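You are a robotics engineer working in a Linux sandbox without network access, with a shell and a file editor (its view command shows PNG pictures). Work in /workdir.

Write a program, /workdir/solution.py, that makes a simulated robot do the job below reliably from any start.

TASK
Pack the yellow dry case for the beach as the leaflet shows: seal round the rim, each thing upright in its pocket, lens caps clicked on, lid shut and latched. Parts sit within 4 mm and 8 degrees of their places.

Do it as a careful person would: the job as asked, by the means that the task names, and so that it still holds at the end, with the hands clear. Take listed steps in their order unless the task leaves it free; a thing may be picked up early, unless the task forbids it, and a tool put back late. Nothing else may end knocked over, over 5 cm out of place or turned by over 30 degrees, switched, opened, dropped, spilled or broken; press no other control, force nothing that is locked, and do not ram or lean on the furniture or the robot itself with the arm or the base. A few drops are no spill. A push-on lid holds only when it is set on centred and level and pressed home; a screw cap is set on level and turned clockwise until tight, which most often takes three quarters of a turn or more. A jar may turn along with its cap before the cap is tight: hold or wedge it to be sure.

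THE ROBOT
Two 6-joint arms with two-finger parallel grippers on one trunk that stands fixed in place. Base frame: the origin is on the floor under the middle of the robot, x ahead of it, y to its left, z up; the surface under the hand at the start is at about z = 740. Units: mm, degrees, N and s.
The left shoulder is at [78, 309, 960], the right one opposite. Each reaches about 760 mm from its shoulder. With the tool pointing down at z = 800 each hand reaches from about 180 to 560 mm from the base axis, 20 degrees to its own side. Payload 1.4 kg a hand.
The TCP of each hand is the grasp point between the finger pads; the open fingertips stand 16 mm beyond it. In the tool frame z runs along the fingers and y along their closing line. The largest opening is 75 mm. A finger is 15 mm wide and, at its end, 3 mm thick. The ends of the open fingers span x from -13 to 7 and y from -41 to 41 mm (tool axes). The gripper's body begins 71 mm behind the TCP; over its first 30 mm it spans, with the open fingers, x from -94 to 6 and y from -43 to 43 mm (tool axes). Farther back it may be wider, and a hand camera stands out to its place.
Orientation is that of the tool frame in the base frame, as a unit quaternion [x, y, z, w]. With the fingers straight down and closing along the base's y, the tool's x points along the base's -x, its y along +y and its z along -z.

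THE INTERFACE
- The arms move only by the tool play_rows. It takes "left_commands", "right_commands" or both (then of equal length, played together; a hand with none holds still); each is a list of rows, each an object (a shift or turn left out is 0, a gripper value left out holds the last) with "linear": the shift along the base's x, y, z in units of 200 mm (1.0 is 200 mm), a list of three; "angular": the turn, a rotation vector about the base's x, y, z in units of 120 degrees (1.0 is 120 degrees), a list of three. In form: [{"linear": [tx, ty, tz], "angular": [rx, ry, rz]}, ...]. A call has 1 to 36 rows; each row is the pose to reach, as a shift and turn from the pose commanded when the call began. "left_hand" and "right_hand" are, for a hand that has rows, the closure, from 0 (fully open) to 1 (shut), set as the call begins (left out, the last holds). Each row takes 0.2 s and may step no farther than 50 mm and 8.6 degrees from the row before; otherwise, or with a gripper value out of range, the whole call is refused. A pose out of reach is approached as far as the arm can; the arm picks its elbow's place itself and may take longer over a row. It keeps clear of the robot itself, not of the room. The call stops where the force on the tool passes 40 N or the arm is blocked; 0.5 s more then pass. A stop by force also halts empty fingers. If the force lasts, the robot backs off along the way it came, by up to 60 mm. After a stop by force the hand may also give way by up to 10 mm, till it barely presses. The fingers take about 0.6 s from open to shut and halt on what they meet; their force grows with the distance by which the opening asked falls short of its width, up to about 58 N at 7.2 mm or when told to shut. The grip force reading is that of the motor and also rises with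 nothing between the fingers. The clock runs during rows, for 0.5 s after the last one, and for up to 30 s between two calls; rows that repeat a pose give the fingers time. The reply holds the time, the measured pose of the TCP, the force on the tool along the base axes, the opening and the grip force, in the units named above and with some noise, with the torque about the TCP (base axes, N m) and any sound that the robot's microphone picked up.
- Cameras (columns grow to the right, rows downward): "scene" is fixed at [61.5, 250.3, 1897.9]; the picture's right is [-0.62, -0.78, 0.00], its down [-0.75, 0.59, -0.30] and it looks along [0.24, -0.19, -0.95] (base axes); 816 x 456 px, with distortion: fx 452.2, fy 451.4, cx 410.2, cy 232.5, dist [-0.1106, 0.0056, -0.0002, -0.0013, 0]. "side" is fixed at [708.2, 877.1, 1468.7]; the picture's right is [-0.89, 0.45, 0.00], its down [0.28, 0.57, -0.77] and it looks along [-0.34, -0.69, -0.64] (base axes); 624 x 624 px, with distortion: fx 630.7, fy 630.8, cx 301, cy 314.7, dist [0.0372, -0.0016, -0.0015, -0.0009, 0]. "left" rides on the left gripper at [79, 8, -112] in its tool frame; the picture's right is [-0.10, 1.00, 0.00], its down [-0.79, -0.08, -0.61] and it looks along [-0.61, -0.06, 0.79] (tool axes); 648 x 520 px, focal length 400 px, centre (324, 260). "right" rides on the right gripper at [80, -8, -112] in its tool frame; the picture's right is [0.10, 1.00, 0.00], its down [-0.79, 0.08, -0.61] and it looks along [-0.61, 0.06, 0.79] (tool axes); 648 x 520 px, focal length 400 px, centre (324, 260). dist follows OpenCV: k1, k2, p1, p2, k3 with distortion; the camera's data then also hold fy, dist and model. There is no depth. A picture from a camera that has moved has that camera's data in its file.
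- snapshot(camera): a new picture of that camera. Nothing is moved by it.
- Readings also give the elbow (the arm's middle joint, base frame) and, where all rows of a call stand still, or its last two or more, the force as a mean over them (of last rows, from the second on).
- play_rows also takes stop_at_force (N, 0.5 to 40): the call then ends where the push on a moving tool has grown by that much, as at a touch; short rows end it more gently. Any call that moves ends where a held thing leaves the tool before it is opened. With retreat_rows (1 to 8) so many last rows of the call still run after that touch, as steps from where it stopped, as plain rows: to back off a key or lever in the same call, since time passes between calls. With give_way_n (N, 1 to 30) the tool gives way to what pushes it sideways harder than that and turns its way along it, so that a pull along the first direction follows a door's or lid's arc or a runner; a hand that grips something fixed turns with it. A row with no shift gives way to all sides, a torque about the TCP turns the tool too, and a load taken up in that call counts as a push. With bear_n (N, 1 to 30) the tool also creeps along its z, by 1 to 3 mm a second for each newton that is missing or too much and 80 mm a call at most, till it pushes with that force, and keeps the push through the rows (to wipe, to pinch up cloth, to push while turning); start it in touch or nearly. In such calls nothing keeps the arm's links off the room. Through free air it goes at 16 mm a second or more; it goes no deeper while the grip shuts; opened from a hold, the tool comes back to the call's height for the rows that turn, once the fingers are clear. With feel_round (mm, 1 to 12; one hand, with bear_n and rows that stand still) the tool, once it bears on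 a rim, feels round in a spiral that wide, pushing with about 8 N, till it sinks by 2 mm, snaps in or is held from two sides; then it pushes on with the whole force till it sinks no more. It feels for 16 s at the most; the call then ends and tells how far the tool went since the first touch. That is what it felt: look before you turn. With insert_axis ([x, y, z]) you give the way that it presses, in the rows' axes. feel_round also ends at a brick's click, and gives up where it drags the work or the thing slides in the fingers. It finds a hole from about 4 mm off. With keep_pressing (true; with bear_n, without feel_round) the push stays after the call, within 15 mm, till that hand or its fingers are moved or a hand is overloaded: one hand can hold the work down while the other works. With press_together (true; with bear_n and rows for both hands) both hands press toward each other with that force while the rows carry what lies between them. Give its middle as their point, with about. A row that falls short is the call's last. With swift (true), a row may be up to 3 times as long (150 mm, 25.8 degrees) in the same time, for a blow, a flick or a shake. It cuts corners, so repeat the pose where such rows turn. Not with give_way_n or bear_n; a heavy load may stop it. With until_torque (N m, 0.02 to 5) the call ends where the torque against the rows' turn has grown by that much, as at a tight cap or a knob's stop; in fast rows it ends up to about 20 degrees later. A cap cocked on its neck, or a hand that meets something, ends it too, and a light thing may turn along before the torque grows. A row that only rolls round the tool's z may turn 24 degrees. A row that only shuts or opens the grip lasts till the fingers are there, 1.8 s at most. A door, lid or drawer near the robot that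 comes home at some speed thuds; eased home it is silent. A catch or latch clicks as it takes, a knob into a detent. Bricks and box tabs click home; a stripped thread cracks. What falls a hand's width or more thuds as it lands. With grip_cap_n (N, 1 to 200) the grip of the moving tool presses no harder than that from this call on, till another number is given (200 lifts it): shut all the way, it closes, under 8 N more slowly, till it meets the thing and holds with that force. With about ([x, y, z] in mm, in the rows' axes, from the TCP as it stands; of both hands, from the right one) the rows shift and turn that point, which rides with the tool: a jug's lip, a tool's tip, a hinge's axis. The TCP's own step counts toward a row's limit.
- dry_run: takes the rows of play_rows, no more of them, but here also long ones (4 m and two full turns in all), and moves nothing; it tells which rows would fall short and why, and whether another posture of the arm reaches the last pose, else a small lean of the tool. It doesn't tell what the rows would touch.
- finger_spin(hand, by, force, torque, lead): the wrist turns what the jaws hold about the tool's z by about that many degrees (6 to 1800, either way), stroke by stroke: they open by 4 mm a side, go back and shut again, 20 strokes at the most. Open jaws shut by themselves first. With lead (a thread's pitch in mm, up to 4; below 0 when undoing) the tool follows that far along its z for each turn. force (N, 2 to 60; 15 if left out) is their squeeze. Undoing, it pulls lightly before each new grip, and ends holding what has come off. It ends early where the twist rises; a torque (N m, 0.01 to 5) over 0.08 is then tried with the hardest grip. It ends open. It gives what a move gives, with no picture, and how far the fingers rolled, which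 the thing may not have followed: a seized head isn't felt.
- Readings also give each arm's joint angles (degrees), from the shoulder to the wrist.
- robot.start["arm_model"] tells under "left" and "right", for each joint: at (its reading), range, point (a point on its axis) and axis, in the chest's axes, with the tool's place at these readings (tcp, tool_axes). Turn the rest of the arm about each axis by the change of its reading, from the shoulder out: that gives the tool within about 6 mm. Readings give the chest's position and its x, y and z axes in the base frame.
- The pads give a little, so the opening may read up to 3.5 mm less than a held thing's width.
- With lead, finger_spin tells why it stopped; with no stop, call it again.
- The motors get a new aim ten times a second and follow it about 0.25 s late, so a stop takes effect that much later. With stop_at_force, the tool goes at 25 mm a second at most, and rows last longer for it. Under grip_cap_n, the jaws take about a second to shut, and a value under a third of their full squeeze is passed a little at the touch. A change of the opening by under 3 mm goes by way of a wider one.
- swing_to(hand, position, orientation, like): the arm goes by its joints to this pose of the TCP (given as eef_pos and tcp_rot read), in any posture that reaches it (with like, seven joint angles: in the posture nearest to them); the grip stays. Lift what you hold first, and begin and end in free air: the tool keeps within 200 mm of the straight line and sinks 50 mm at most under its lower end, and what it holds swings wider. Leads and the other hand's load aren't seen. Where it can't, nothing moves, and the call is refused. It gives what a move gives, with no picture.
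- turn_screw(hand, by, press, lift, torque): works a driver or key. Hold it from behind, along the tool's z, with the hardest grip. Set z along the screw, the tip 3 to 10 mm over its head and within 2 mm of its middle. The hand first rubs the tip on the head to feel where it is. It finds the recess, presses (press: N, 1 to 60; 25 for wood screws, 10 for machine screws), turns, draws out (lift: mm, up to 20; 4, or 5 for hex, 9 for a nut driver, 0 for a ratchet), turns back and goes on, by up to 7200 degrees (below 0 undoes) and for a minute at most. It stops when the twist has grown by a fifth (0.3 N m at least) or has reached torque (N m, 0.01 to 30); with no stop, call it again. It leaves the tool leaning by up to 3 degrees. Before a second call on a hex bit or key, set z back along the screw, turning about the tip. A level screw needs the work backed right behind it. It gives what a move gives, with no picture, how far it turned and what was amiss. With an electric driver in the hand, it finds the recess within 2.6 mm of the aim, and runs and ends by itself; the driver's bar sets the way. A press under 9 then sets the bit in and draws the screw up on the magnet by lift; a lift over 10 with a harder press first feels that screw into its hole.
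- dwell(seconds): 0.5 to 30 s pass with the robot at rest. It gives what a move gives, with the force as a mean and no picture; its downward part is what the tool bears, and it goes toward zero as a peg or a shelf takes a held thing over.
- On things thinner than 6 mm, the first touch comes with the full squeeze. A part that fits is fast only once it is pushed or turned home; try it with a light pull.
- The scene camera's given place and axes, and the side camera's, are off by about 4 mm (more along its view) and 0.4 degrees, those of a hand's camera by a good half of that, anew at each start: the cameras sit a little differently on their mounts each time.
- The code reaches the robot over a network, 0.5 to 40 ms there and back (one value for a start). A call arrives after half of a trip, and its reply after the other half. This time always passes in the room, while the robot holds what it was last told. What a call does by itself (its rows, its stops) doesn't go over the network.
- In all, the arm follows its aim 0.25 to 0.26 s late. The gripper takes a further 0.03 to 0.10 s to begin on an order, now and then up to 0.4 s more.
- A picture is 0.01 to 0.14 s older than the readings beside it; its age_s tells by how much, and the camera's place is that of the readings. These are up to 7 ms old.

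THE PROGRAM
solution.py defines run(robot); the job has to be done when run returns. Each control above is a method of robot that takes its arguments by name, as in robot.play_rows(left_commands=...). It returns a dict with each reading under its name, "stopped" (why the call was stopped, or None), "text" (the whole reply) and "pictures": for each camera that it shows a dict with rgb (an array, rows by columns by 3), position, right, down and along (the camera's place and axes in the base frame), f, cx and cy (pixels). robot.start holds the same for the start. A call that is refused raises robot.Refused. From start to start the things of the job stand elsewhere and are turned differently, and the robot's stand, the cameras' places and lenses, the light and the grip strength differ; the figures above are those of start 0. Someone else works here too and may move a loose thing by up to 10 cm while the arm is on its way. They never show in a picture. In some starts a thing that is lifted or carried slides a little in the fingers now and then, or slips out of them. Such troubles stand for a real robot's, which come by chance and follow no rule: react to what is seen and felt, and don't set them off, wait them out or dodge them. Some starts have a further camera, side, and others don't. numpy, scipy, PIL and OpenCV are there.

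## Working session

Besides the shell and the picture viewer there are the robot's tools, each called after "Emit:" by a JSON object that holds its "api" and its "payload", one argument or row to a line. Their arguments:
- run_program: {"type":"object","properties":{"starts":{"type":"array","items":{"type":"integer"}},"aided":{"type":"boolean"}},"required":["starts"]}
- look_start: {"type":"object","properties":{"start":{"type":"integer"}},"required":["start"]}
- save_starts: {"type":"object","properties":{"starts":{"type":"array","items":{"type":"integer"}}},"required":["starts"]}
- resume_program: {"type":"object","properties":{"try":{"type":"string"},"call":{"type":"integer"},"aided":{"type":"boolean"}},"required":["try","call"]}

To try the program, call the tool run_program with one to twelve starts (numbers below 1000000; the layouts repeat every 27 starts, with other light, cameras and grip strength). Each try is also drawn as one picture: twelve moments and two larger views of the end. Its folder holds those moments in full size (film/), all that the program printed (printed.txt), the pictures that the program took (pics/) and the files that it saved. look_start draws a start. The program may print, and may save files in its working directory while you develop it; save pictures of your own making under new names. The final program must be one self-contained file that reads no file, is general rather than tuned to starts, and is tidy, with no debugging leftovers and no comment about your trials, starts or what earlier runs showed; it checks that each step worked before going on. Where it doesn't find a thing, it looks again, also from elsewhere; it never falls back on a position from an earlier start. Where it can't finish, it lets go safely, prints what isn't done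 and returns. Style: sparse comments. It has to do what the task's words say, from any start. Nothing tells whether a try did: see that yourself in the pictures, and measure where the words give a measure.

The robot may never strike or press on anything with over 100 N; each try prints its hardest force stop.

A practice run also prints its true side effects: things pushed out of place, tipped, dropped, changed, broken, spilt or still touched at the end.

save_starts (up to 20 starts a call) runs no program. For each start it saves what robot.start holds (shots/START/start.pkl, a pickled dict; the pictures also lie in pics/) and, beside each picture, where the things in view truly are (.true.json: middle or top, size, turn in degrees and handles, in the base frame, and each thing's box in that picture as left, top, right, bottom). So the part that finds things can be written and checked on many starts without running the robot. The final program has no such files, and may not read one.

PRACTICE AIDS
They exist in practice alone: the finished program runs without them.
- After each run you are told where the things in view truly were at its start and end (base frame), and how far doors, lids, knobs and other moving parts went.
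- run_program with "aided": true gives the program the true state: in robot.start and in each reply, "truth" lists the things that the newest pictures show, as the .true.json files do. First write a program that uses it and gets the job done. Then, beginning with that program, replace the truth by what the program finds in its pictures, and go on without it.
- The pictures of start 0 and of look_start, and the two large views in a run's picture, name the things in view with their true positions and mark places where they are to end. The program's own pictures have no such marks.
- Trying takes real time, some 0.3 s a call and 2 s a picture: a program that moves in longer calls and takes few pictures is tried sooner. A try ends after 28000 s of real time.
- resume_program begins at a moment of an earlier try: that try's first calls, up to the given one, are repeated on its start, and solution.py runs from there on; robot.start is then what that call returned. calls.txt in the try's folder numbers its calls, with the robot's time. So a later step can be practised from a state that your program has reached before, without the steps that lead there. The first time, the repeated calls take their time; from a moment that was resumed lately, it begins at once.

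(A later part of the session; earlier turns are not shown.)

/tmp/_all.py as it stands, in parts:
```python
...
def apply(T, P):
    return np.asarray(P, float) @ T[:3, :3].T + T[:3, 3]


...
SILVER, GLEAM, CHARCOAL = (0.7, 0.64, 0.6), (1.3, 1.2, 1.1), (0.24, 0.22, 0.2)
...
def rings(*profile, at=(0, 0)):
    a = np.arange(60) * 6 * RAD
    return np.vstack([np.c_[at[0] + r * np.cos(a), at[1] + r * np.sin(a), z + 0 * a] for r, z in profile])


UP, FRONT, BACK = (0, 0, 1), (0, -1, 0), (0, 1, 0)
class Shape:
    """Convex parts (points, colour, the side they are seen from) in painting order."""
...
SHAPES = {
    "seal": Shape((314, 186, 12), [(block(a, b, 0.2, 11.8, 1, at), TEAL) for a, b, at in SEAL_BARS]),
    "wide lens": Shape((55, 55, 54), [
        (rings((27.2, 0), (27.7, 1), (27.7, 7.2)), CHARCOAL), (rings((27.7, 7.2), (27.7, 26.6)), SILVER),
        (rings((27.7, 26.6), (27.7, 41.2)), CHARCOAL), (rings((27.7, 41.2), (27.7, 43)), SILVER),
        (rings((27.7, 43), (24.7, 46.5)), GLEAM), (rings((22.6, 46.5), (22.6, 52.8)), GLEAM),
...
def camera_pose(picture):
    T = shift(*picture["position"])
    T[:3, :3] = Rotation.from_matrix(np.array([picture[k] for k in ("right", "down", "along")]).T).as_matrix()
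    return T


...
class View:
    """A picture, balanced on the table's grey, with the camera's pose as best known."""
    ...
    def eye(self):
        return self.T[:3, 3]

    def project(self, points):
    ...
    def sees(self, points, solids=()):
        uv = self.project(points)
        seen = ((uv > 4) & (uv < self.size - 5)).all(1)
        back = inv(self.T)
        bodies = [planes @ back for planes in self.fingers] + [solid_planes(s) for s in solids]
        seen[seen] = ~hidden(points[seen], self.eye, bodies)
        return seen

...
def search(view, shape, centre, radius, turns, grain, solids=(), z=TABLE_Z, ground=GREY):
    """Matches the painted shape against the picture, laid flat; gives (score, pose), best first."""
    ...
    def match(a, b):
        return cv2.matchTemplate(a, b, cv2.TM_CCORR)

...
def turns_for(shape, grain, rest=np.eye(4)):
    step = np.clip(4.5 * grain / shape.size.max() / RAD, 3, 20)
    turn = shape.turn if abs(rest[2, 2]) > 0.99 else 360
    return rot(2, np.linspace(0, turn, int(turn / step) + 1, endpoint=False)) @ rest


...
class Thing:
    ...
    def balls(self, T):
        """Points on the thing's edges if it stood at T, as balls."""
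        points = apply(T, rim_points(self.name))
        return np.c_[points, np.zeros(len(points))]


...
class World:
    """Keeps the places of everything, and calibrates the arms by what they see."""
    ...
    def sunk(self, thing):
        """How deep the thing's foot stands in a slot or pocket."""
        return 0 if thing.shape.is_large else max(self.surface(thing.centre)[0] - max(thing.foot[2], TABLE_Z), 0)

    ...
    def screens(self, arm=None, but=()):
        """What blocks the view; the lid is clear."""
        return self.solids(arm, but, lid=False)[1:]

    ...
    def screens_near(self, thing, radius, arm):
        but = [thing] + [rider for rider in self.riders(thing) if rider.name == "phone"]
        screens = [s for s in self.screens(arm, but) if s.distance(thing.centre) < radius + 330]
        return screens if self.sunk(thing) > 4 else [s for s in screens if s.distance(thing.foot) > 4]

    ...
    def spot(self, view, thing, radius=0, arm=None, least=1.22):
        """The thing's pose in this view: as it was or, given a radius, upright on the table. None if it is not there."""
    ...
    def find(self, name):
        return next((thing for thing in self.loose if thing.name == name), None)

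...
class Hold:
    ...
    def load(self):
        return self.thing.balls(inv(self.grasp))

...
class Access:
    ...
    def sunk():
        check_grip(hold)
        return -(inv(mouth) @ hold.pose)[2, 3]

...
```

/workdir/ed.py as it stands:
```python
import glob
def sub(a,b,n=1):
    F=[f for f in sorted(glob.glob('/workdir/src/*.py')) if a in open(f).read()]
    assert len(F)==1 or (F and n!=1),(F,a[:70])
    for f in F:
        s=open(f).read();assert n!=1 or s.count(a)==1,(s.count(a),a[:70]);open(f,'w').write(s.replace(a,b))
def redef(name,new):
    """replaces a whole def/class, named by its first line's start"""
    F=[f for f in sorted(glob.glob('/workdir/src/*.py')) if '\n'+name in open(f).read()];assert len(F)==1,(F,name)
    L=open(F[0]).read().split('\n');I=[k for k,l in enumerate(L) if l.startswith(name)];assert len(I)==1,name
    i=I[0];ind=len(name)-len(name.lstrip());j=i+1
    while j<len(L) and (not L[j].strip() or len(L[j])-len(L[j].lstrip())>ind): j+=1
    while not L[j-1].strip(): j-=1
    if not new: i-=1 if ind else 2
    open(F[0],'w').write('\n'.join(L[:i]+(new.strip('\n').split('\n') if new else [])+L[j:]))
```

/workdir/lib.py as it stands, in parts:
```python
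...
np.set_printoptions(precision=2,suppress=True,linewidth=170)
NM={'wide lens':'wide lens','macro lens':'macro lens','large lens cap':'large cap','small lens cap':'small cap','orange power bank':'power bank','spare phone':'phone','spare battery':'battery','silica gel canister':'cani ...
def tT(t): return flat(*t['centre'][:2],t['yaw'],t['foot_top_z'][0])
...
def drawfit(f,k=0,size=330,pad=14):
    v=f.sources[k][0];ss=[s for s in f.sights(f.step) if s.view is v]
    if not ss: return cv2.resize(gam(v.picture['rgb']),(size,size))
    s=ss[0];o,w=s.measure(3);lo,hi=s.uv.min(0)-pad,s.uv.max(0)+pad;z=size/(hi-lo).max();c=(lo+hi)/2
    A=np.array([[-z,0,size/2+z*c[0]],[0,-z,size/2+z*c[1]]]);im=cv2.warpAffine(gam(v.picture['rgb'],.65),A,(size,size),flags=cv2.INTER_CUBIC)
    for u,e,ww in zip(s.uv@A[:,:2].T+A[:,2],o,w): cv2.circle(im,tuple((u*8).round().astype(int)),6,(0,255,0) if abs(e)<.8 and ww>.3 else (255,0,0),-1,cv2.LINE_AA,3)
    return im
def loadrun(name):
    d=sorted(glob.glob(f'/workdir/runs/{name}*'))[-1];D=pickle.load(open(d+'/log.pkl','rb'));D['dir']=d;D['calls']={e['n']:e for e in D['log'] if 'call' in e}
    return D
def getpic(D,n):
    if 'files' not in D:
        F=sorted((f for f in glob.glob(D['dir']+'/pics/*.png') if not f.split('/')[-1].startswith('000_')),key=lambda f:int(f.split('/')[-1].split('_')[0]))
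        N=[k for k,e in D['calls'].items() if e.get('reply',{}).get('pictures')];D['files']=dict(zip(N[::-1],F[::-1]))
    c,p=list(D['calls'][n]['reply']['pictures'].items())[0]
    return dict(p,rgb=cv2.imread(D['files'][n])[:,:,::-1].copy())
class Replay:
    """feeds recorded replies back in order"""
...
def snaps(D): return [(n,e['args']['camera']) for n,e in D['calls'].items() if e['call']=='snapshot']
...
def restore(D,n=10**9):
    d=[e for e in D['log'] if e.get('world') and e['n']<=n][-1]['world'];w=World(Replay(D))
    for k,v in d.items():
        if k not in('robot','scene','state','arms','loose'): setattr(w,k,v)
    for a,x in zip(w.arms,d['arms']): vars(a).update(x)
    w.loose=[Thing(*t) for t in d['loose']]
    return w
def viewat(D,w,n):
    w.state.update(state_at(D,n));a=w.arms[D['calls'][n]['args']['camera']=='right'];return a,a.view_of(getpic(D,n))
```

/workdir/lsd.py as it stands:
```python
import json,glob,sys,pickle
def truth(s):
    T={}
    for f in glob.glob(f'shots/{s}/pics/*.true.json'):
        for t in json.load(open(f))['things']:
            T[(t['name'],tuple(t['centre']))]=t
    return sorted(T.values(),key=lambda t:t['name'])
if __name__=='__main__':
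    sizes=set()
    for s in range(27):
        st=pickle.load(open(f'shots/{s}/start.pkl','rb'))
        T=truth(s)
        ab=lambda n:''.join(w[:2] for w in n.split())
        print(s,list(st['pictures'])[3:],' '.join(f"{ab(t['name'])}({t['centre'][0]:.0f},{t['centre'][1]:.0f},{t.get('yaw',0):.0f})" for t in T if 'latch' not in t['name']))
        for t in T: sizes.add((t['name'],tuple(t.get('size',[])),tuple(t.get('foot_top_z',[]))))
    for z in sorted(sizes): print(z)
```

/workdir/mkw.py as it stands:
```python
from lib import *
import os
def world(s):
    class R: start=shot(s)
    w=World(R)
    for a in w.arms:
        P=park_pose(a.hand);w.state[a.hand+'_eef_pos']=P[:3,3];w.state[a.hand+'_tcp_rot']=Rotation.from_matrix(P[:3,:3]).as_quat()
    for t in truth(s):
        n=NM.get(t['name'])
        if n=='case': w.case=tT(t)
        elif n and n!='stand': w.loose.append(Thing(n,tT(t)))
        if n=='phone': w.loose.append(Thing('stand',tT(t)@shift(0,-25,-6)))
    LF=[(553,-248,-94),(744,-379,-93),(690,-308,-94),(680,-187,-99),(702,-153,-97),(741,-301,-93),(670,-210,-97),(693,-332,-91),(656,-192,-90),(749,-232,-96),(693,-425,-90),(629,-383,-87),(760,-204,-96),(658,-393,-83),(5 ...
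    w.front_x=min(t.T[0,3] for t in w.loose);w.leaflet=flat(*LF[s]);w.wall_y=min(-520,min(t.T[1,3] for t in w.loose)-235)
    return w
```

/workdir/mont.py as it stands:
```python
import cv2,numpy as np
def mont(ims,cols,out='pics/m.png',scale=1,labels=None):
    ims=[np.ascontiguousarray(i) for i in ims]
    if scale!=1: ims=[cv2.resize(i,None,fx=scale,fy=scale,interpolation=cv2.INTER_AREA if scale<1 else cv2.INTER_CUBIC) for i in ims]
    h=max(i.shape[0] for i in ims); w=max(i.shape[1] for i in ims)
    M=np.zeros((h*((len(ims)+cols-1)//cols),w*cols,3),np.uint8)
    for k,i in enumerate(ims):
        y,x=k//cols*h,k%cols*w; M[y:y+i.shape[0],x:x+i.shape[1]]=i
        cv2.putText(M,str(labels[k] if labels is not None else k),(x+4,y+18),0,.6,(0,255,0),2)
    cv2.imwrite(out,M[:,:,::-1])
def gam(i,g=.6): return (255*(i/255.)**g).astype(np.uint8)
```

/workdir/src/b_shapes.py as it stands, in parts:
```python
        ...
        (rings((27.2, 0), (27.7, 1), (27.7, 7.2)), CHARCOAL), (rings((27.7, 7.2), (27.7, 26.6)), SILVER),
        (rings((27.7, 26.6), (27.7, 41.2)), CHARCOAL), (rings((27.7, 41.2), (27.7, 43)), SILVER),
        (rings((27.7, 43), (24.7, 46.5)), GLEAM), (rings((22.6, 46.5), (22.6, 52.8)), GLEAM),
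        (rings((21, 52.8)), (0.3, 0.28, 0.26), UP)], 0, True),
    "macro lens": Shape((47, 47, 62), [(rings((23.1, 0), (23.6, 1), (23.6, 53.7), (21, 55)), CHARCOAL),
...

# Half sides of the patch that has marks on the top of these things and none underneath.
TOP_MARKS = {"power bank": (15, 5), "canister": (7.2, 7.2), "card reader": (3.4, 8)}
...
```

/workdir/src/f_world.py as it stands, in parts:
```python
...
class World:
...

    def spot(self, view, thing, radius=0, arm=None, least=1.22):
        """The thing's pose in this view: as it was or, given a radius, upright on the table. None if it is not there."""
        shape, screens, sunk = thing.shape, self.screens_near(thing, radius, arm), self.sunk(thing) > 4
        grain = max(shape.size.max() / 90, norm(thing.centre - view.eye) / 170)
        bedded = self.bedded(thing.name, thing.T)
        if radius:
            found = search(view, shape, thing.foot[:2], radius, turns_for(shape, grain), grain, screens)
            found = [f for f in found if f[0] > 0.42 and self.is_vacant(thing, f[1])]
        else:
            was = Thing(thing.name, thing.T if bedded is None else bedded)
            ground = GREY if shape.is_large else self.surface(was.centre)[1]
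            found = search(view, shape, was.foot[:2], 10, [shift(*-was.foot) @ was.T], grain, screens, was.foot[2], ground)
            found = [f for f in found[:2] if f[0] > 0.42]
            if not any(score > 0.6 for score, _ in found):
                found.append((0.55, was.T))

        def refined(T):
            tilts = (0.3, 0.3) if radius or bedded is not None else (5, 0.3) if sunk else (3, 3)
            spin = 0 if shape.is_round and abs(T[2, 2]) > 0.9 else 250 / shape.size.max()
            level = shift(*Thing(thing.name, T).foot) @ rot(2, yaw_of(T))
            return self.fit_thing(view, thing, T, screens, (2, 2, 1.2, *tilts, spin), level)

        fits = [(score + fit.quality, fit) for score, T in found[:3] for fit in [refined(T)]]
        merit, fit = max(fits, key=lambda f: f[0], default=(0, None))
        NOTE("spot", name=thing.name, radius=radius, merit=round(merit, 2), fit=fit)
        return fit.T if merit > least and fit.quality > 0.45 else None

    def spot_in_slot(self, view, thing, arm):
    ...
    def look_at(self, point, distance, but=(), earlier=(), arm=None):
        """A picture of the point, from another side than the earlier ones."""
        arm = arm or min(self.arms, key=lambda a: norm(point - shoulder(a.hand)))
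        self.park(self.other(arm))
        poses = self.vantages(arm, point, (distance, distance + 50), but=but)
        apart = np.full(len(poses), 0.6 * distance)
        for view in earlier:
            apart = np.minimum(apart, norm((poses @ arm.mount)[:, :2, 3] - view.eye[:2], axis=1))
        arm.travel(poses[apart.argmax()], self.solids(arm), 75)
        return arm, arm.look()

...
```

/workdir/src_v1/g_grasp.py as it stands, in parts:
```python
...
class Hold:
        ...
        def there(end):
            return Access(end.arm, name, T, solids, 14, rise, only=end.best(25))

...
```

View /workdir/pics/m.png

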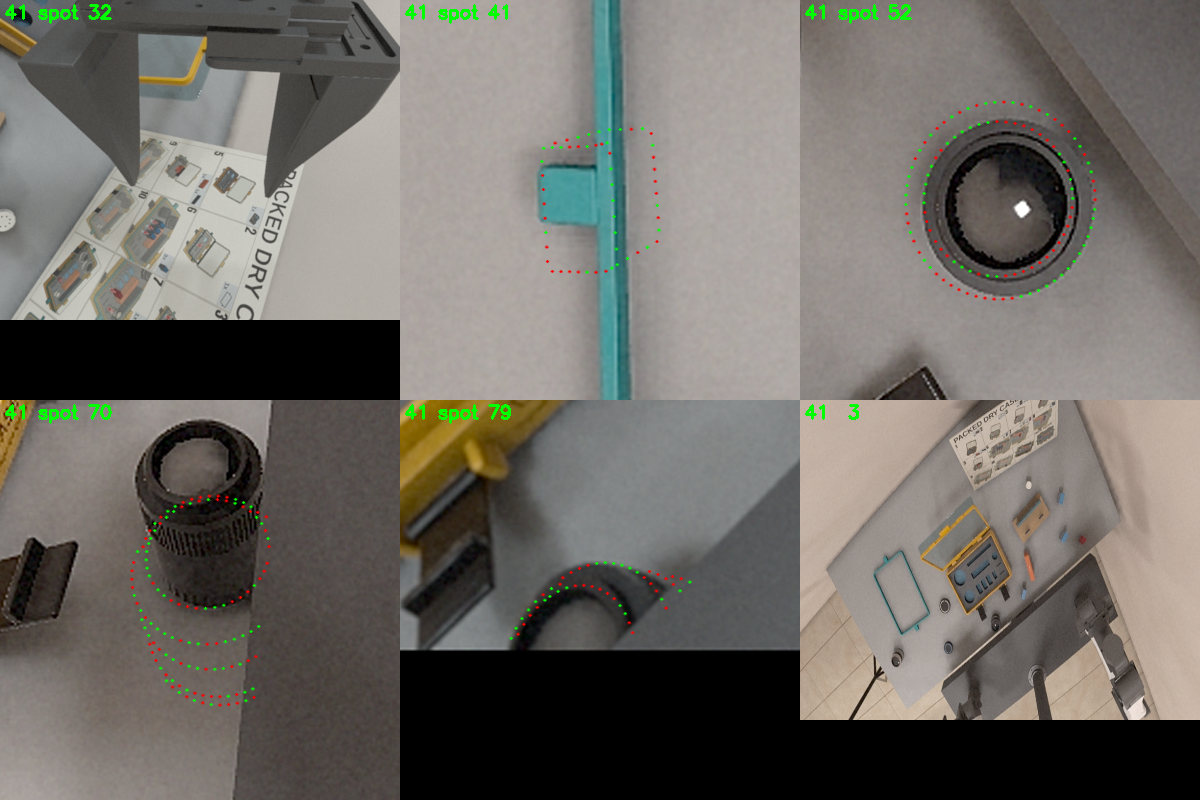

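```bash
cd /workdir; cat > t.py <<'E'
from lib import *
D=loadrun('025_start41');w=World(Replay(D))
tr=[t for t in D['start']['truth'] if t['name']=='wide lens'][0];T=tT(tr);print(T[:3,3])
ims=[];L=[]
for n,c in snaps(D):
    p=getpic(D,n)
    if c=='scene': v=View(p,camera_pose(p))
    else: a,v=viewat(D,w,n)
    c0=apply(T,[(0,0,27)])
    if v.sees(c0)[0]:
        uv=v.project(c0)[0];r=int(60*p['f']/norm(c0-v.eye))+3
        im=cv2.getRectSubPix(p['rgb'],(2*r,2*r),tuple(uv));ims.append(cv2.resize(gam(im,.8),(240,240),interpolation=cv2.INTER_CUBIC))
        sh=SHAPES['wide lens'];g=3.2 if c=='scene' else norm(c0-v.eye)/170
        f=search(v,sh,T[:2,3],30,turns_for(sh,g),g)
        L.append(f"{n} {[round(x[0],2) for x in f[:2]]}")
mont(ims,5,labels=L)
E
python3 - < t.py; cat sv.py
```

```text
[363. 601. 740.]
from mkw import *
def case(s):
    class R: start=shot(s)
    w=World(R);p=R.start['pictures']['scene'];w.scene=View(p,camera_pose(p));w.view_scene=lambda *a:w.scene;w.find_furniture();return w
if __name__=='__main__':
  for s in sorted(map(int,os.listdir('shots')))[int(sys.argv[1])::2]:
    w=case(s);w.place_roughly();out=[]
    for t in world(s%27).loose:
        if t.name in('phone','card'): continue
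        if not any(u.name==t.name and norm(u.centre-t.centre)<22 for u in w.loose):
            vis=w.scene.sees(t.balls(t.T)[:,:3]+UP,w.screens(but=w.loose)).mean()
            sc=search(w.scene,t.shape,t.T[:2,3],12,turns_for(t.shape,3.2),3.2,w.screens(but=w.loose))
            if vis>.5: out.append(f"{t.name} vis{vis:.1f} sc{sc[0][0] if sc else 0:.2f} as {[u.name for u in w.loose if norm(u.centre-t.centre)<30]}")
    if out: print(s,out,flush=True)
```

View /workdir/pics/m.png

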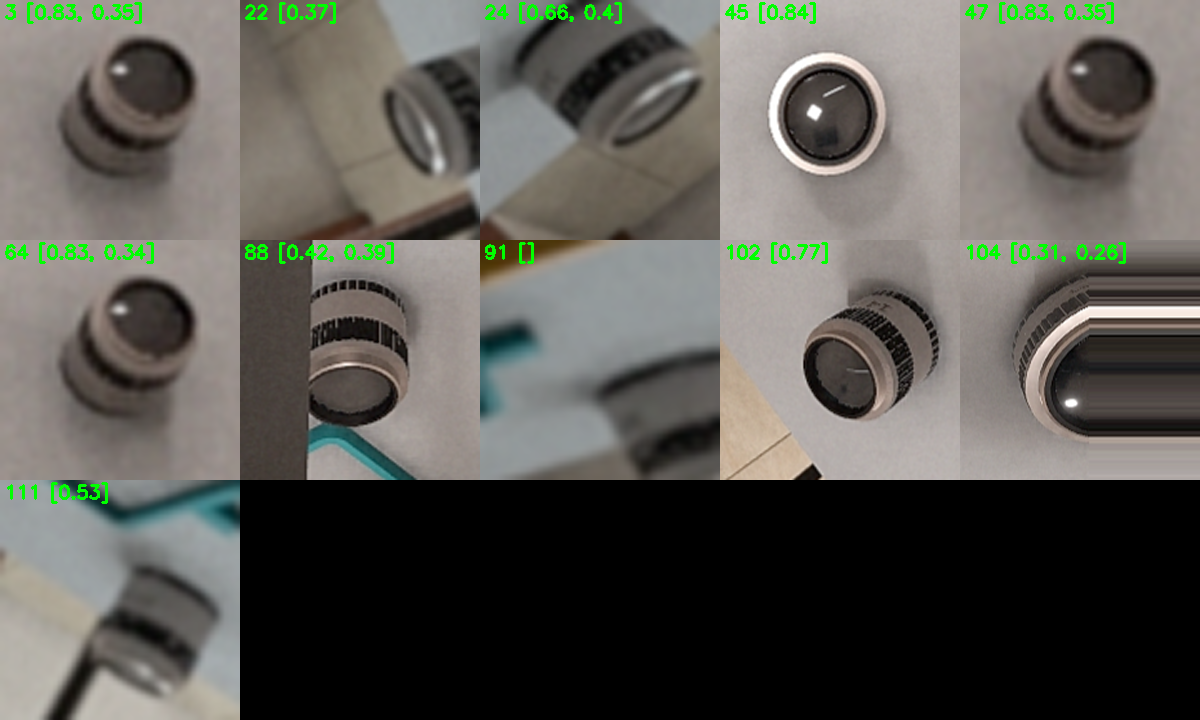

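```bash
cd /workdir; cat bench.py mkw.py | head -90; ls shots | wc -l; du -sh runs; df -h . | tail -1
```

```text
from lib import *
import lib
from ov import overs
pads=shift(z=10)
RUNS=['016_start4','019_start21','019_start3','019_start9','023_start2']+[d[5:] for d in sorted(glob.glob('runs/024*'))]
def eps(runs,names=None):
    for r in runs:
        for o in overs(r):
            if names and o['name'] not in names or o['n']>700 or o['ttilt']>8: continue
            D=o['D'];L=[e for e in D['log'] if 'tag' in e and e['n']<=o['n']];g=max(k for k,e in enumerate(L) if e['tag']=='gripped')
            if any(e['tag']=='SETBACK' for e in L) and r=='024_start11': continue
            H=[e for e in L[g:] if e['tag']=='held'];w=restore(D,o['n']);V=[viewat(D,w,e['n']) for e in H];arm=V[0][0];V=[v for _,v in V]
            for v,e in zip(V,H): v.T=e['eye']
            ih=lambda e:arm.mount@inv(e['eye'])@e['T']
            for v,e in zip(V,H): v.T=arm.true(v.read)@arm.mount
            G0=pads@inv(exp6(H[0]['d']))@inv(pads)@ih(H[0]);last=ih([e for e in L[g:] if e['tag'] in('held','SLID')][-1])
            up=last[:3,2];ax=np.cross((0,1,0),up);c=(0,0,SHAPES[o['name']].height/2)
            bel=last[:3,:3]@exp6(o['off'])[:3,:3].T@((apply(exp6(o['off']),c)-c)*[1,1,0])
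            true=apply(last,c)-bel+o['along']*ax+o['across']*np.array([0,1,0])+o['dz']*up
            sp=[e for e in L[:g] if e['tag'] in('spot','meet') and e['name']==o['name']][-1]
            yield dict(o,run=r,w=w,V=V,arm=arm,G0=G0,last=last,spot=sp,err=lambda G,true=true,ax=ax,up=up,c=c:np.array([ax,(0,1,0),up])@(true-apply(G,c)))
if __name__=='__main__':
    VAR=[(0,0,np.inf,(1.5,.35,1.2,.5,1,.3)),(.6,0,np.inf,(1.5,.35,1.2,.5,1,.3)),(.6,.6,np.inf,(1.5,.35,1.2,.5,1,.3)),(.6,.6,30,(1.5,.35,1.2,.5,1,.3)),(.6,.6,30,(2,.5,2,.6,2,.4)),(.6,.3,15,(2,.5,2,.6,2,.4))]
    R=[]
    for o in eps(RUNS[int(sys.argv[1])::2]):
        sh=SHAPES[o['name']];row=[o['err'](o['G0'])];scr=o['w'].case_solids(lid=False)
        for lib.POW,lib.BIAS,tr,sp in VAR:
            row.append(o['err'](Fit([shape_source(v,sh,scr,view_tool(v),None) for v in o['V']],o['G0'],sp,pads,tr).T))
        R.append((o['name'],o['run'],o['n'],o['passes'],np.array(row)))
    pickle.dump(R,open(f'/tmp/b{sys.argv[1]}.pkl','wb'))
from lib import *
import os
def world(s):
    class R: start=shot(s)
    w=World(R)
    for a in w.arms:
        P=park_pose(a.hand);w.state[a.hand+'_eef_pos']=P[:3,3];w.state[a.hand+'_tcp_rot']=Rotation.from_matrix(P[:3,:3]).as_quat()
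    for t in truth(s):
        n=NM.get(t['name'])
        if n=='case': w.case=tT(t)
        elif n and n!='stand': w.loose.append(Thing(n,tT(t)))
        if n=='phone': w.loose.append(Thing('stand',tT(t)@shift(0,-25,-6)))
    LF=[(553,-248,-94),(744,-379,-93),(690,-308,-94),(680,-187,-99),(702,-153,-97),(741,-301,-93),(670,-210,-97),(693,-332,-91),(656,-192,-90),(749,-232,-96),(693,-425,-90),(629,-383,-87),(760,-204,-96),(658,-393,-83),(598,-305,-99),(630,-367,-87),(758,-228,-96),(633,-179,-92),(650,-283,-95),(584,-219,-86),(580,-320,-86),(682,-322,-93),(650,-205,-86),(718,-164,-97),(681,-236,-104),(693,-276,-80),(742,-364,-92)]
    w.front_x=min(t.T[0,3] for t in w.loose);w.leaflet=flat(*LF[s]);w.wall_y=min(-520,min(t.T[1,3] for t in w.loose)-235)
    return w
27
2.6G	runs
/dev/vda        252G  4.2G   77G   6% /
```

```bash
cd /workdir; cat > idb.py <<'E'
from lib import *
import lib
RUNS=[d[5:] for d in sorted(glob.glob('runs/02[45]*'))]
ROUND=['wide lens','macro lens','large cap','small cap']
last={}
lib.NOTE=lambda tag,**k:last.update(k)
out=[]
for r in RUNS[int(sys.argv[1])::2]:
    D=loadrun(r);ck=[e['n'] for e in D['log'] if e.get('world')]
    if not ck: continue
    for n,c in snaps(D):
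        if c=='scene' or n>ck[0]+40: continue
        w=restore(D,ck[0]);a,v=viewat(D,w,n)
        for t in list(w.loose):
            if t.name not in ROUND: continue
            tr=[x for x in D['calls'][n]['reply'].get('truth',[]) if NM.get(x['name'])==t.name]
            ray=t.centre-v.eye
            if not tr or norm(tT(tr[0])[:3,3]-t.T[:3,3])>12 or norm(ray)>480 or ray[2]>-.5*norm(ray): continue
            if v.sees(t.balls(t.T)[:,:3]+UP,w.screens(a,[t])).mean()<.8: continue
            k=w.loose.index(t);row=[]
            for nm in ROUND:
                u=w.loose[k]=Thing(nm,t.T);w.spot(v,u,25,a);row.append((last['merit'],last['fit'].quality if last['fit'] else 0))
            w.loose[k]=t;out.append((r,n,t.name,round(np.degrees(np.arccos(-ray[2]/norm(ray)))),row))
pickle.dump(out,open(f'/tmp/id{sys.argv[1]}.pkl','wb'))
E
export OMP_NUM_THREADS=1; time (python3 - 0 < idb.py & python3 - 1 < idb.py; wait)
python3 - <<'E'
import pickle,numpy as np
O=sum((pickle.load(open(f'/tmp/id{k}.pkl','rb')) for k in (0,1)),[]);R=['wide lens','macro lens','large cap','small cap']
for k,nm in enumerate(R):
    M=np.array([[m for m,q in o[4]] for o in O if o[2]==nm]);print(nm,len(M),'own pct',np.percentile(M[:,k],[0,5,25,50]).round(2))
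    for j in range(4):
        if j!=k: print('   as',R[j],'>1.22:',(M[:,j]>1.22).sum(),'wins',(M[:,j]>M[:,k]).sum(),'margin',np.percentile(M[:,k]-M[:,j],[0,5,25]).round(2))
    print([(o[0][4:],o[1],o[3],np.round([m for m,q in o[4]],2).tolist()) for o in O if o[2]==nm and np.argmax([m for m,q in o[4]])!=k][:8])
E
```

```text
wide lens 19 own pct [0.92 1.3  1.38 1.43]
   as macro lens >1.22: 8 wins 5 margin [-0.29 -0.21  0.02]
   as large cap >1.22: 0 wins 0 margin [0.15 0.28 0.33]
   as small cap >1.22: 0 wins 0 margin [0.13 0.27 0.37]
[('start27', 41, 1, [1.55, 1.72, 1.09, 1.03]), ('start43', 39, 1, [1.48, 1.68, 1.04, 1.02]), ('start28', 41, 1, [1.35, 1.45, 1.02, 1.05]), ('start42', 39, 1, [1.34, 1.5, 1.01, 1.05]), ('start44', 39, 2, [1.54, 1.83, 1.12, 1.03])]
macro lens 36 own pct [1.37 1.42 1.56 1.65]
   as wide lens >1.22: 9 wins 0 margin [0.2  0.3  0.48]
   as large cap >1.22: 11 wins 0 margin [0.1  0.27 0.46]
   as small cap >1.22: 9 wins 0 margin [0.07 0.35 0.47]
[]
large cap 19 own pct [1.44 1.63 1.72 1.81]
   as wide lens >1.22: 3 wins 0 margin [0.44 0.49 0.57]
   as macro lens >1.22: 11 wins 0 margin [0.16 0.19 0.45]
   as small cap >1.22: 0 wins 0 margin [0.58 0.7  0.78]
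[]
small cap 48 own pct [1.6  1.62 1.75 1.79]
   as wide lens >1.22: 3 wins 0 margin [0.45 0.5  0.72]
   as macro lens >1.22: 4 wins 0 margin [0.51 0.56 0.68]
   as large cap >1.22: 3 wins 0 margin [0.48 0.58 0.64]
[]
real	0m43.993s
user	1m19.539s
sys	0m0.826s
```

```bash
cd /workdir; cat > wl.py <<'E'
from lib import *
import lib
O=[o for o in sum((pickle.load(open(f'/tmp/id{k}.pkl','rb')) for k in (0,1)),[]) if o[2]=='wide lens']
last={};lib.NOTE=lambda tag,**k:last.update(k)
C=[]
for r,n,*_ in O:
    D=loadrun(r);ck=[e['n'] for e in D['log'] if e.get('world')];w=restore(D,ck[0]);a,v=viewat(D,w,n);C.append((w,a,v))
def go(parts,show=False):
    if parts: SHAPES['wide lens']=Shape((55,55,54),parts,0,True)
    R=[];ims=[]
    for w,a,v in C:
        t=w.find('wide lens');t.shape=SHAPES['wide lens'];w.spot(v,t,25,a);R.append((last['merit']-last['fit'].quality,last['fit'].quality));ims.append(drawfit(last['fit'],size=290))
    R=np.array(R);print(R.mean(0),np.sort(R.sum(1)))
    if show: mont(ims[:12],4,labels=[str(r) for r in R])
if __name__=='__main__': go(None,True)
E
python3 - < wl.py
```

```text
[0.75 0.65] [0.92 1.34 1.35 1.38 1.38 1.39 1.4  1.4  1.41 1.43 1.44 1.45 1.45 1.46 1.47 1.48 1.51 1.54 1.55]
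```

View /workdir/pics/m.png

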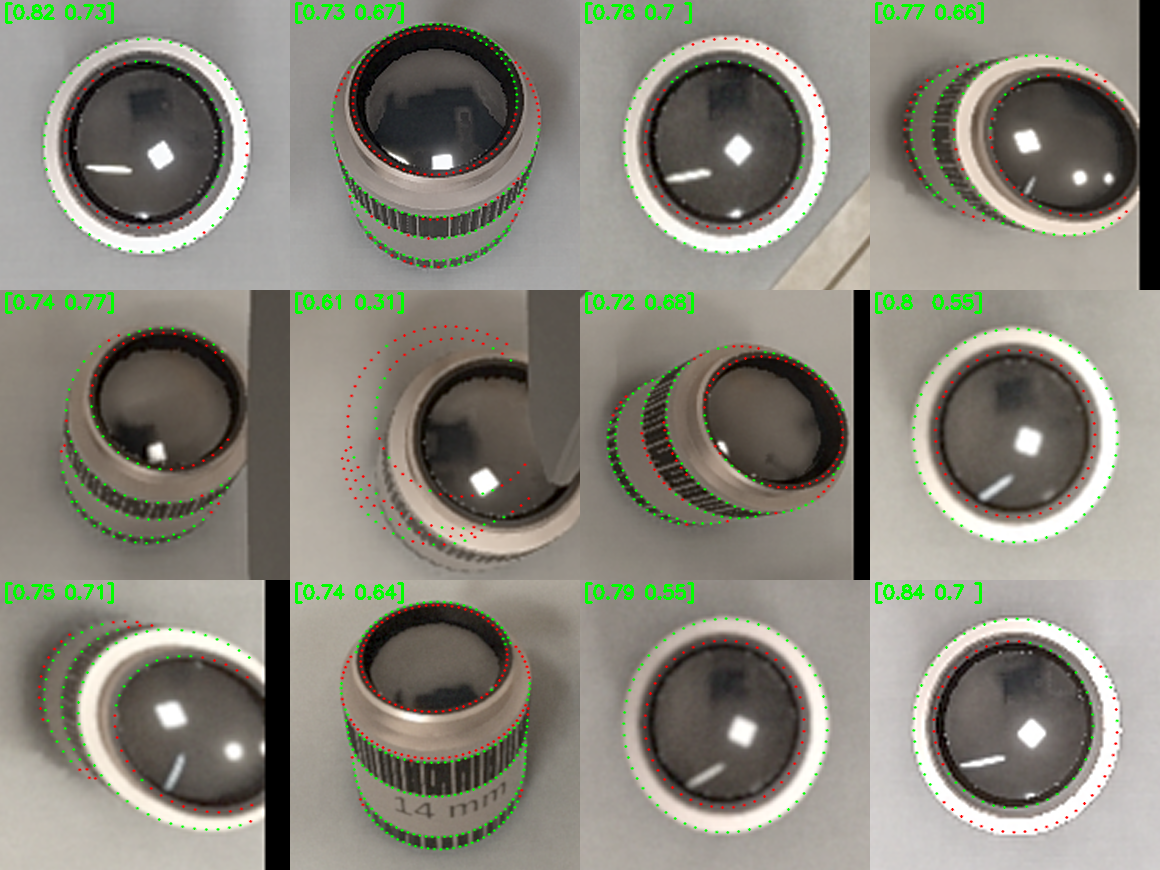

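```bash
cd /workdir; cat > t.py <<'E'
from wl import *
base=[(rings((27.2, 0), (27.7, 1), (27.7, 7.2)), CHARCOAL), (rings((27.7, 7.2), (27.7, 26.6)), SILVER),
        (rings((27.7, 26.6), (27.7, 41.2)), CHARCOAL)]
D_=(0.3,0.28,0.26)
for r1,z1,r2,r3,col in [(24.7,46.5,22.6,20.5,GLEAM),(24.2,46.5,22.2,20.5,SILVER),(23.7,46.5,22,20.5,SILVER),(23.7,46.5,21,20.8,SILVER),(24.2,46.5,21,20.8,SILVER),(23.7,46.5,21,20.8,(.55,.5,.47)),(23.7,46.5,21.3,21.3,SILVER),(23.7,46.5,20.4,20.4,SILVER)]:
    print(r1,r2,r3,col)
    go(base+[(rings((27.7,41.2),(27.7,43),(24.7,46.5)),GLEAM),(rings((r1,z1),(r2,52.8)),col),(rings((r3,52.8)),D_,UP)])
E
python3 - < t.py
```

```text
24.7 22.6 20.5 (1.3, 1.2, 1.1)
[0.73 0.76] [0.9  1.4  1.41 1.42 1.44 1.44 1.49 1.49 1.49 1.5  1.51 1.51 1.52 1.56 1.61 1.61 1.67 1.73 1.73]
24.2 22.2 20.5 (0.7, 0.64, 0.6)
[0.78 0.73] [0.93 1.43 1.44 1.45 1.46 1.46 1.5  1.5  1.52 1.52 1.53 1.53 1.54 1.56 1.57 1.58 1.65 1.72 1.75]
23.7 22 20.5 (0.7, 0.64, 0.6)
[0.78 0.75] [0.95 1.43 1.44 1.45 1.46 1.47 1.5  1.5  1.51 1.53 1.54 1.55 1.57 1.57 1.64 1.66 1.71 1.79 1.82]
23.7 21 20.8 (0.7, 0.64, 0.6)
[0.78 0.71] [0.95 1.41 1.42 1.46 1.46 1.46 1.46 1.46 1.47 1.48 1.5  1.5  1.51 1.53 1.53 1.55 1.62 1.68 1.75]
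24.2 21 20.8 (0.7, 0.64, 0.6)
[0.78 0.69] [0.92 1.36 1.4  1.42 1.43 1.44 1.46 1.46 1.46 1.46 1.47 1.49 1.49 1.52 1.52 1.53 1.6  1.66 1.73]
23.7 21 20.8 (0.55, 0.5, 0.47)
[0.78 0.7 ] [0.94 1.4  1.42 1.45 1.46 1.46 1.46 1.47 1.47 1.48 1.49 1.51 1.51 1.52 1.54 1.55 1.62 1.68 1.75]
23.7 21.3 21.3 (0.7, 0.64, 0.6)
[0.78 0.67] [0.94 1.38 1.4  1.42 1.43 1.45 1.46 1.46 1.47 1.48 1.49 1.49 1.49 1.5  1.51 1.52 1.53 1.57 1.62]
23.7 20.4 20.4 (0.7, 0.64, 0.6)
[0.77 0.76] [0.97 1.43 1.43 1.44 1.47 1.48 1.49 1.51 1.51 1.52 1.53 1.56 1.57 1.57 1.71 1.72 1.72 1.79 1.82]
```

```bash
cd /workdir; cat > t.py <<'E'
from wl import *
base=[(rings((27.2, 0), (27.7, 1), (27.7, 7.2)), CHARCOAL), (rings((27.7, 7.2), (27.7, 26.6)), SILVER),
        (rings((27.7, 26.6), (27.7, 41.2)), CHARCOAL)]
D_=(0.3,0.28,0.26)
for zc,r1,z1,r2,r3,z3 in [(43,23.3,46.5,22,20.5,52.8),(44.5,23.3,48,22,20.5,52.8),(44.5,23.3,48,21.7,20.2,53.5),(43,23.3,46.5,21.7,20.2,53.5),(43,23.3,46.5,21.7,19.9,53.5),(43,23.3,46.5,20.1,20.1,53.5),(44.5,23.3,48,20.1,20.1,53.5),(44.5,22.9,48,20.2,20.2,54),(44.5,22.9,48,21.7,20.2,54),(44.5,22.9,48,21.7,19.9,54)]:
    print(zc,r1,z1,r2,r3,z3)
    go(base+[(rings((27.7,41.2),(27.7,zc),(r1,z1)),GLEAM),(rings((r1,z1),(r2,z3)),SILVER),(rings((r3,z3)),D_,UP)])
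E
python3 - < t.py
```

```text
43 23.3 46.5 22 20.5 52.8
[0.78 0.73] [0.94 1.42 1.43 1.44 1.45 1.46 1.47 1.48 1.48 1.49 1.51 1.52 1.53 1.56 1.65 1.67 1.69 1.76 1.77]
44.5 23.3 48 22 20.5 52.8
[0.78 0.73] [0.92 1.4  1.41 1.42 1.44 1.45 1.46 1.47 1.48 1.48 1.49 1.5  1.53 1.54 1.7  1.72 1.72 1.78 1.82]
44.5 23.3 48 21.7 20.2 53.5
[0.78 0.75] [0.95 1.41 1.41 1.42 1.45 1.45 1.46 1.48 1.49 1.49 1.49 1.5  1.51 1.57 1.75 1.77 1.78 1.79 1.81]
43 23.3 46.5 21.7 20.2 53.5
[0.78 0.75] [0.94 1.43 1.43 1.44 1.44 1.46 1.46 1.46 1.49 1.49 1.54 1.54 1.55 1.6  1.72 1.75 1.77 1.78 1.78]
43 23.3 46.5 21.7 19.9 53.5
[0.78 0.75] [0.94 1.4  1.43 1.44 1.45 1.46 1.49 1.49 1.5  1.53 1.54 1.55 1.56 1.6  1.71 1.73 1.74 1.74 1.77]
43 23.3 46.5 20.1 20.1 53.5
[0.77 0.76] [0.98 1.42 1.43 1.45 1.45 1.46 1.46 1.47 1.48 1.49 1.51 1.53 1.56 1.58 1.72 1.76 1.77 1.77 1.78]
44.5 23.3 48 20.1 20.1 53.5
[0.77 0.75] [0.95 1.4  1.41 1.41 1.45 1.45 1.46 1.47 1.47 1.49 1.5  1.5  1.55 1.57 1.74 1.77 1.78 1.79 1.8 ]
44.5 22.9 48 20.2 20.2 54
[0.77 0.73] [0.98 1.4  1.41 1.41 1.43 1.43 1.44 1.47 1.47 1.47 1.48 1.5  1.55 1.55 1.65 1.7  1.71 1.74 1.75]
44.5 22.9 48 21.7 20.2 54
[0.78 0.73] [0.94 1.38 1.42 1.43 1.43 1.44 1.45 1.45 1.47 1.48 1.5  1.5  1.51 1.57 1.65 1.7  1.71 1.74 1.75]
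44.5 22.9 48 21.7 19.9 54
[0.77 0.72] [0.94 1.38 1.42 1.42 1.43 1.44 1.45 1.45 1.49 1.5  1.5  1.5  1.51 1.57 1.64 1.65 1.68 1.73 1.76]
```

```bash
cd /workdir; cp -r src src_v4; cat > t.py <<'E'
from ed import *
sub('''        (rings((27.7, 26.6), (27.7, 41.2)), CHARCOAL), (rings((27.7, 41.2), (27.7, 43)), SILVER),
        (rings((27.7, 43), (24.7, 46.5)), GLEAM), (rings((22.6, 46.5), (22.6, 52.8)), GLEAM),
        (rings((21, 52.8)), (0.3, 0.28, 0.26), UP)], 0, True),''','''        (rings((27.7, 26.6), (27.7, 41.2)), CHARCOAL), (rings((27.7, 41.2), (27.7, 43), (23.7, 46.5)), GLEAM),
        (rings((23.7, 46.5), (20.3, 53.2)), SILVER), (rings((20.3, 53.2)), (0.3, 0.28, 0.26), UP)], 0, True),''')
sub('''    def spot(self, view, thing, radius=0, arm=None, least=1.22):
        """The thing's pose in this view: as it was or, given a radius, upright on the table. None if it is not there."""
''','''    def match(self, view, thing, radius, arm):
        """Merit and pose of the best match for the thing: as it was or, given a radius, upright on the table."""
''')
sub('''        return fit.T if merit > least and fit.quality > 0.45 else None
''','''        return (merit, fit.T) if fit and fit.quality > 0.45 else (0, None)

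    def spot(self, view, thing, radius=0, arm=None, least=1.22):
        """The thing's pose in this view; None if it is not there, or if what is there may as well be another."""
        merit, T = self.match(view, thing, radius, arm)
        if merit > least and radius and thing.name in LOOK_ALIKES:
            rivals = [Thing(name, T) for name in LOOK_ALIKES if name != thing.name]
            least = max(self.match(view, rival, 0, arm)[0] for rival in rivals) + 0.1
        return T if merit > least else None
''')
sub('''# Half sides of the patch''','''LOOK_ALIKES = ("wide lens", "macro lens", "large cap", "small cap")

# Half sides of the patch''')
sub('''        apart = np.full(len(poses), 0.6 * distance)
        for view in earlier:
            apart = np.minimum(apart, norm((poses @ arm.mount)[:, :2, 3] - view.eye[:2], axis=1))''','''        eyes = (poses @ arm.mount)[:, :2, 3]
        apart = np.minimum(0.6 * distance, 2 * norm(eyes - point[:2], axis=1) + distance * (not but))
        for view in earlier:
            apart = np.minimum(apart, norm(eyes - view.eye[:2], axis=1))''')
sub('''"""A picture of the point, from another side than the earlier ones."""''','''"""A picture of the point from another side than the earlier ones; a thing is looked at aslant."""''')
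E
python3 - < t.py; grep -n "def screens_near" -A5 src/f_world.py
```

```text
290:    def screens_near(self, thing, radius, arm):
291-        but = [thing] + [rider for rider in self.riders(thing) if rider.name == "phone"]
292-        screens = [s for s in self.screens(arm, but) if s.distance(thing.centre) < radius + 330]
293-        return screens if self.sunk(thing) > 4 else [s for s in screens if s.distance(thing.foot) > 4]
294-
295-    def fit_thing(self, view, thing, T, screens, spread, pivot):
```

```bash
cd /workdir; cat > t.py <<'E'
from ed import *
sub('''    def match(self, view, thing, radius, arm):''','''    def match(self, view, thing, radius, screens):''')
sub('''        shape, screens, sunk = thing.shape, self.screens_near(thing, radius, arm), self.sunk(thing) > 4
''','''        shape, sunk = thing.shape, self.sunk(thing) > 4
''')
sub('''        merit, T = self.match(view, thing, radius, arm)
''','''        screens = self.screens_near(thing, radius, arm)
        merit, T = self.match(view, thing, radius, screens)
''')
sub('''self.match(view, rival, 0, arm)[0]''','''self.match(view, rival, 0, screens)[0]''')
E
python3 - < t.py; for s in 28 36 30 32; do echo == $s; grep -E "FAULT|SETBACK|SKIP|changes|guess|fallen|plan" runs/025_start$s/o.txt | awk '/FAULT/{f=1} f{print} /plan/&&c++>0&&/passes=0/{f=0}' | cut -c1-170 | head -42; done
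```

```text
== 28
53 FAULT k=24 of=29
56 SETBACK why=the left arm was stopped on its way: the held thing left the tool
61 changes at=[[605.0, 292.0]] odds=[16.2]
63 guess name=seal scores=[38.6 34.5 32.3 90. ] merits=[]
65 guess name=seal scores=[72.9 63. 54. 51.1 45.2 39.8 36.5 90. ] merits=[133.9 126.3 124.1] q=0.61/123
67 fallen name=seal merits=[59.4 56.4 164. ] at=[512.3 44.9 789.5] up=[0. -0. 1.] bedded=False q=0.40/106
69 guess name=seal scores=[53.4 50.8 48. 32.4 90. ] merits=[]
71 guess name=seal scores=[72.5 69.3 67.6 66.6 65.4 45.9 36.3 90. ] merits=[135.4 135.2 128.2 119.3 112.7] q=0.63/74
73 fallen name=seal merits=[52.1 50.6 165.2 127. 135.4] at=[511.9 45. 778.5] up=[-0. 0. 1.] bedded=False q=0.37/154
77 guess name=seal scores=[52.2 43.7 39.4 36.4 33.2] merits=[]
77 SKIP why=the seal is not to be found
79 plan name=wide lens hand=left cost=0.6 passes=0 tilt=20
114 FAULT k=13 of=18
117 SETBACK why=the left arm was stopped on its way: the held thing left the tool
122 changes at=[[389.0, 292.0], [485.0, 116.0], [633.0, 196.0]] odds=[72.5 63.4 23.8]
124 guess name=macro lens scores=[66.2 60.9 60.8 60.3 56.3 55.9 55.9 90. ] merits=[]
126 guess name=macro lens scores=[69.4 68.4 68.2 68.1 61.8 60. 59.6 56.4 55.8 31.3 90. ] merits=[117.9] q=0.28/44
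128 fallen name=macro lens merits=[151.6] at=[469.1 130. 769.8] up=[0. 0.1 1. ] bedded=False q=0.34/28
130 guess name=macro lens scores=[39.5 37.5 35. ] merits=[]
132 guess name=macro lens scores=[60.3 56.6 54.8 52.2 51. 50.4 48.4 47.6 47.3 47.2 90. ] merits=[118.2] q=0.31/27
134 fallen name=macro lens merits=[152.8] at=[470.1 130.5 783.7] up=[-0. 0.1 1. ] bedded=False q=0.35/58
136 guess name=macro lens scores=[77.2 76.2 65.8 65.1 64.1 63.4 63. 90. ] merits=[]
136 SKIP why=the macro lens is not to be found
== 36
112 FAULT k=12 of=17
115 SETBACK why=the left arm was stopped on its way: the held thing left the tool
120 changes at=[[503.0, 228.0], [455.0, 376.0]] odds=[62.7 17.5]
123 guess name=macro lens scores=[74.9 74.5 73.9 68.9 68.5 68. 66.9 60.5 57.9 57.2 90. ] merits=[139.1 125.9 125.8 121.8 121.2] q=0.72/76
125 fallen name=macro lens merits=[106.8 91. 170.7 82.1 67.6] at=[502.9 244.3 772.1] up=[0. 0.1 1. ] bedded=False q=0.45/31
127 guess name=macro lens scores=[43.1 32.5 32.1 90. ] merits=[]
129 guess name=macro lens scores=[67.9 64. 62.9 59.7 59.2 59.1 58.7 58.5 58. 54.6 90. ] merits=[121.9 119.2 117.6 112.4] q=0.34/28
131 fallen name=macro lens merits=[157.2 87.7 72.3 75.4] at=[505.2 245.9 772.7] up=[0.1 0.1 1. ] bedded=False q=0.35/54
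133 guess name=macro lens scores=[80.3 73. 72.9 72. 71.1 69.3 68.9 66.9 59.3 53.5 90. ] merits=[142.5 118.5] q=0.54/29
135 fallen name=macro lens merits=[177.3 60.9] at=[503.2 247.6 771. ] up=[-0.1 0.1 1. ] bedded=False q=0.35/65
137 guess name=macro lens scores=[90.] merits=[]
137 SKIP why=the macro lens is not to be found
== 30
117 FAULT k=1 of=13
120 SETBACK why=the left arm was stopped on its way: the held thing left the tool
125 changes at=[[358.0, 428.0]] odds=[51.2]
131 plan name=macro lens hand=left cost=0.0 passes=0 tilt=0
192 FAULT k=7 of=12
195 SETBACK why=the left arm was stopped on its way: the held thing left the tool
200 changes at=[[350.0, 308.0], [318.0, 352.0]] odds=[76.7 18.2]
203 guess name=small cap scores=[88.9 84.9 81.3 79.7 74. 72.2 65.4 62.4 56.2 32.1] merits=[187.4 175.3 132.6 130.6 123.2] q=0.99/53
205 fallen name=small cap merits=[286.1 155.5 115.9 179.9 158.6] at=[348.8 316.3 748.3] up=[-0. 0. -1.] bedded=True q=0.99/51
208 plan name=small cap hand=left cost=7.3 passes=1 tilt=180
252 plan name=power bank hand=right cost=13.0 passes=3 tilt=0
263 FAULT k=2 of=28
266 SETBACK why=the right arm was stopped on its way: the held thing left the tool
275 changes at=[[414.0, -216.0]] odds=[59.1]
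281 plan name=power bank hand=left cost=2.5 passes=0 tilt=45
359 FAULT k=6 of=22
362 SETBACK why=the left arm was stopped on its way: the held thing left the tool
367 changes at=[[462.0, 12.0], [406.0, -44.0]] odds=[65.7 12.2]
370 guess name=battery scores=[71.4 66.2 62.3 61.4 59.1 55. 54.5 53.2 50.8 50.3] merits=[115.8] q=0.44/42
372 fallen name=battery merits=[31.7] at=[509.4 67.3 753.4] up=[0.1 0.3 -1. ] bedded=False q=0.16/19
375 guess name=battery scores=[79.2 78.6 78.3 77.1 73.8 69.2 68.4 66. 60.6 59. 90. ] merits=[144. 131.9 129.6 128.5 121.1] q=0.67/39
377 fallen name=battery merits=[81.5 71.9 92.2 56.3 67.7] at=[470.3 21.2 739. ] up=[0.3 0.9 0.2] bedded=False q=0.63/55
380 guess name=battery scores=[77.6 76.7 75.3 69.8 67. 66.8 65.4 65. 64.9 64.6 90. ] merits=[]
382 guess name=battery scores=[69.6 68.7 68.3 67.8 67.8 67.5 67.4 65.1 64.9 62.8] merits=[141.4] q=0.74/53
384 fallen name=battery merits=[205.2] at=[463.6 16.4 757.8] up=[0. 1. 0.] bedded=True q=0.64/57
387 plan name=battery hand=left cost=1.6 passes=0 tilt=30
== 32
164 FAULT k=10 of=14
167 SETBACK why=the left arm was stopped on its way: the held thing left the tool
172 changes at=[[415.0, 100.0], [287.0, -4.0]] odds=[28.1 15.6]
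174 guess name=small cap scores=[56.6 44.3 40.2 40. 39.7 39.5 38.7 37.9 36.9 36.7] merits=[122.4 114.8] q=0.83/131
176 fallen name=small cap merits=[207.7 199.6] at=[398.3 106.4 783.6] up=[0. 0. 1.] bedded=True q=0.85/112
178 plan name=small cap hand=left cost=0.8 passes=0 tilt=5
290 FAULT k=0 of=6
292 SETBACK why=the right arm was stopped on its way: the held thing left the tool
301 changes at=[[619.0, -196.0]] odds=[49.7]
303 guess name=phone scores=[98.4 76.3 76.3 72.5 72.4 69.4 69.1 68.5 68.4 67.4 90. ] merits=[172.1 129.4 128.9 126.4 116.1] q=0.74/192
305 fallen name=phone merits=[137. 59.5 57. 209.2 140. ] at=[576. -186.4 737.8] up=[0. -0.2 1. ] bedded=False q=0.83/44
307 plan name=phone hand=right cost=16.5 passes=0 tilt=45
343 FAULT k=4 of=10
346 SETBACK why=the left arm was stopped on its way: the held thing left the tool
351 changes at=[[287.0, 240.0], [279.0, 152.0]] odds=[67.6 11.4]
353 guess name=battery scores=[66.3 63.6 60.5 58.1 56. 52.7 52.5 51.1 51. 50.6] merits=[111.3] q=0.45/52
355 fallen name=battery merits=[61.] at=[272.2 225. 757.3] up=[0.1 -0.2 1. ] bedded=False q=0.50/63
357 guess name=battery scores=[61.5 60.5 59.5 57.6 57.4 55.1 52.1 51.7 50.8 50.3 90. ] merits=[]
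359 guess name=battery scores=[74. 71.8 71.7 70.8 70.5 69.7 67.9 67.9 67.8 67.2 90. 90. ] merits=[148.8 120.5] q=0.59/46
361 fallen name=battery merits=[140.2 103.8] at=[407.1 96.1 756.1] up=[-0.2 -0.1 1. ] bedded=False q=0.91/27
363 guess name=battery scores=[61.2 58.3 56.5 54.3 52.7 51.5 51. 51. 49. 48.7] merits=[]
365 guess name=battery scores=[72.4 64. 60.6 60. 59.9 59.3 56.6 55.6 55.1 52.6 90. ] merits=[116.2] q=0.44/63
367 fallen name=battery merits=[75.8] at=[276.1 225.3 733.4] up=[-0. -0. 1.] bedded=False q=0.60/45
367 SKIP why=the battery is not to be found
369 plan name=battery hand=left cost=0.6 passes=0 tilt=5
505 FAULT k=2 of=15
508 SETBACK why=the right arm was stopped on its way: the held thing left the tool
513 changes at=[[395.0, -208.0], [411.0, -288.0]] odds=[61.7 6.8]
515 guess name=canister scores=[76.3 74.5 74.4 74.3 74.1 73.4 73.4 65.9 65.5 64.1] merits=[119.9 116.6 113.2] q=0.49/28
517 fallen name=canister merits=[71.4 67.3 53.2] at=[372.8 -213. 757.1] up=[0.3 0.1 1. ] bedded=False q=0.51/39
519 guess name=canister scores=[61.2 52.1 34.6 33.2 29.2 28.9 28.7 90. ] merits=[]
521 guess name=canister scores=[82.9 76.7 76.5 75.6 74.7 74.1 72.6 72.1 72.1 71.1 90. ] merits=[130.4 122.9 121.4] q=0.54/45
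523 fallen name=canister merits=[71.7 64.5 74. ] at=[394.9 -229.3 751.6] up=[-0. 0.2 1. ] bedded=False q=0.53/36
525 guess name=canister scores=[74.9 70.2 69.3 68.9 67.6 65.4 64.1 62.1 57.5 46. ] merits=[116. 111.2] q=0.47/52
527 fallen name=canister merits=[65.3 57.3] at=[394.9 -222.4 750.3] up=[0. 0.1 1. ] bedded=False q=0.49/37
529 guess name=canister scores=[65.8 65.2 40.1 39.5 39.2 37.4 37.2 36.6 36.4 35.5 90. ] merits=[]
529 SKIP why=the canister is not to be found
```

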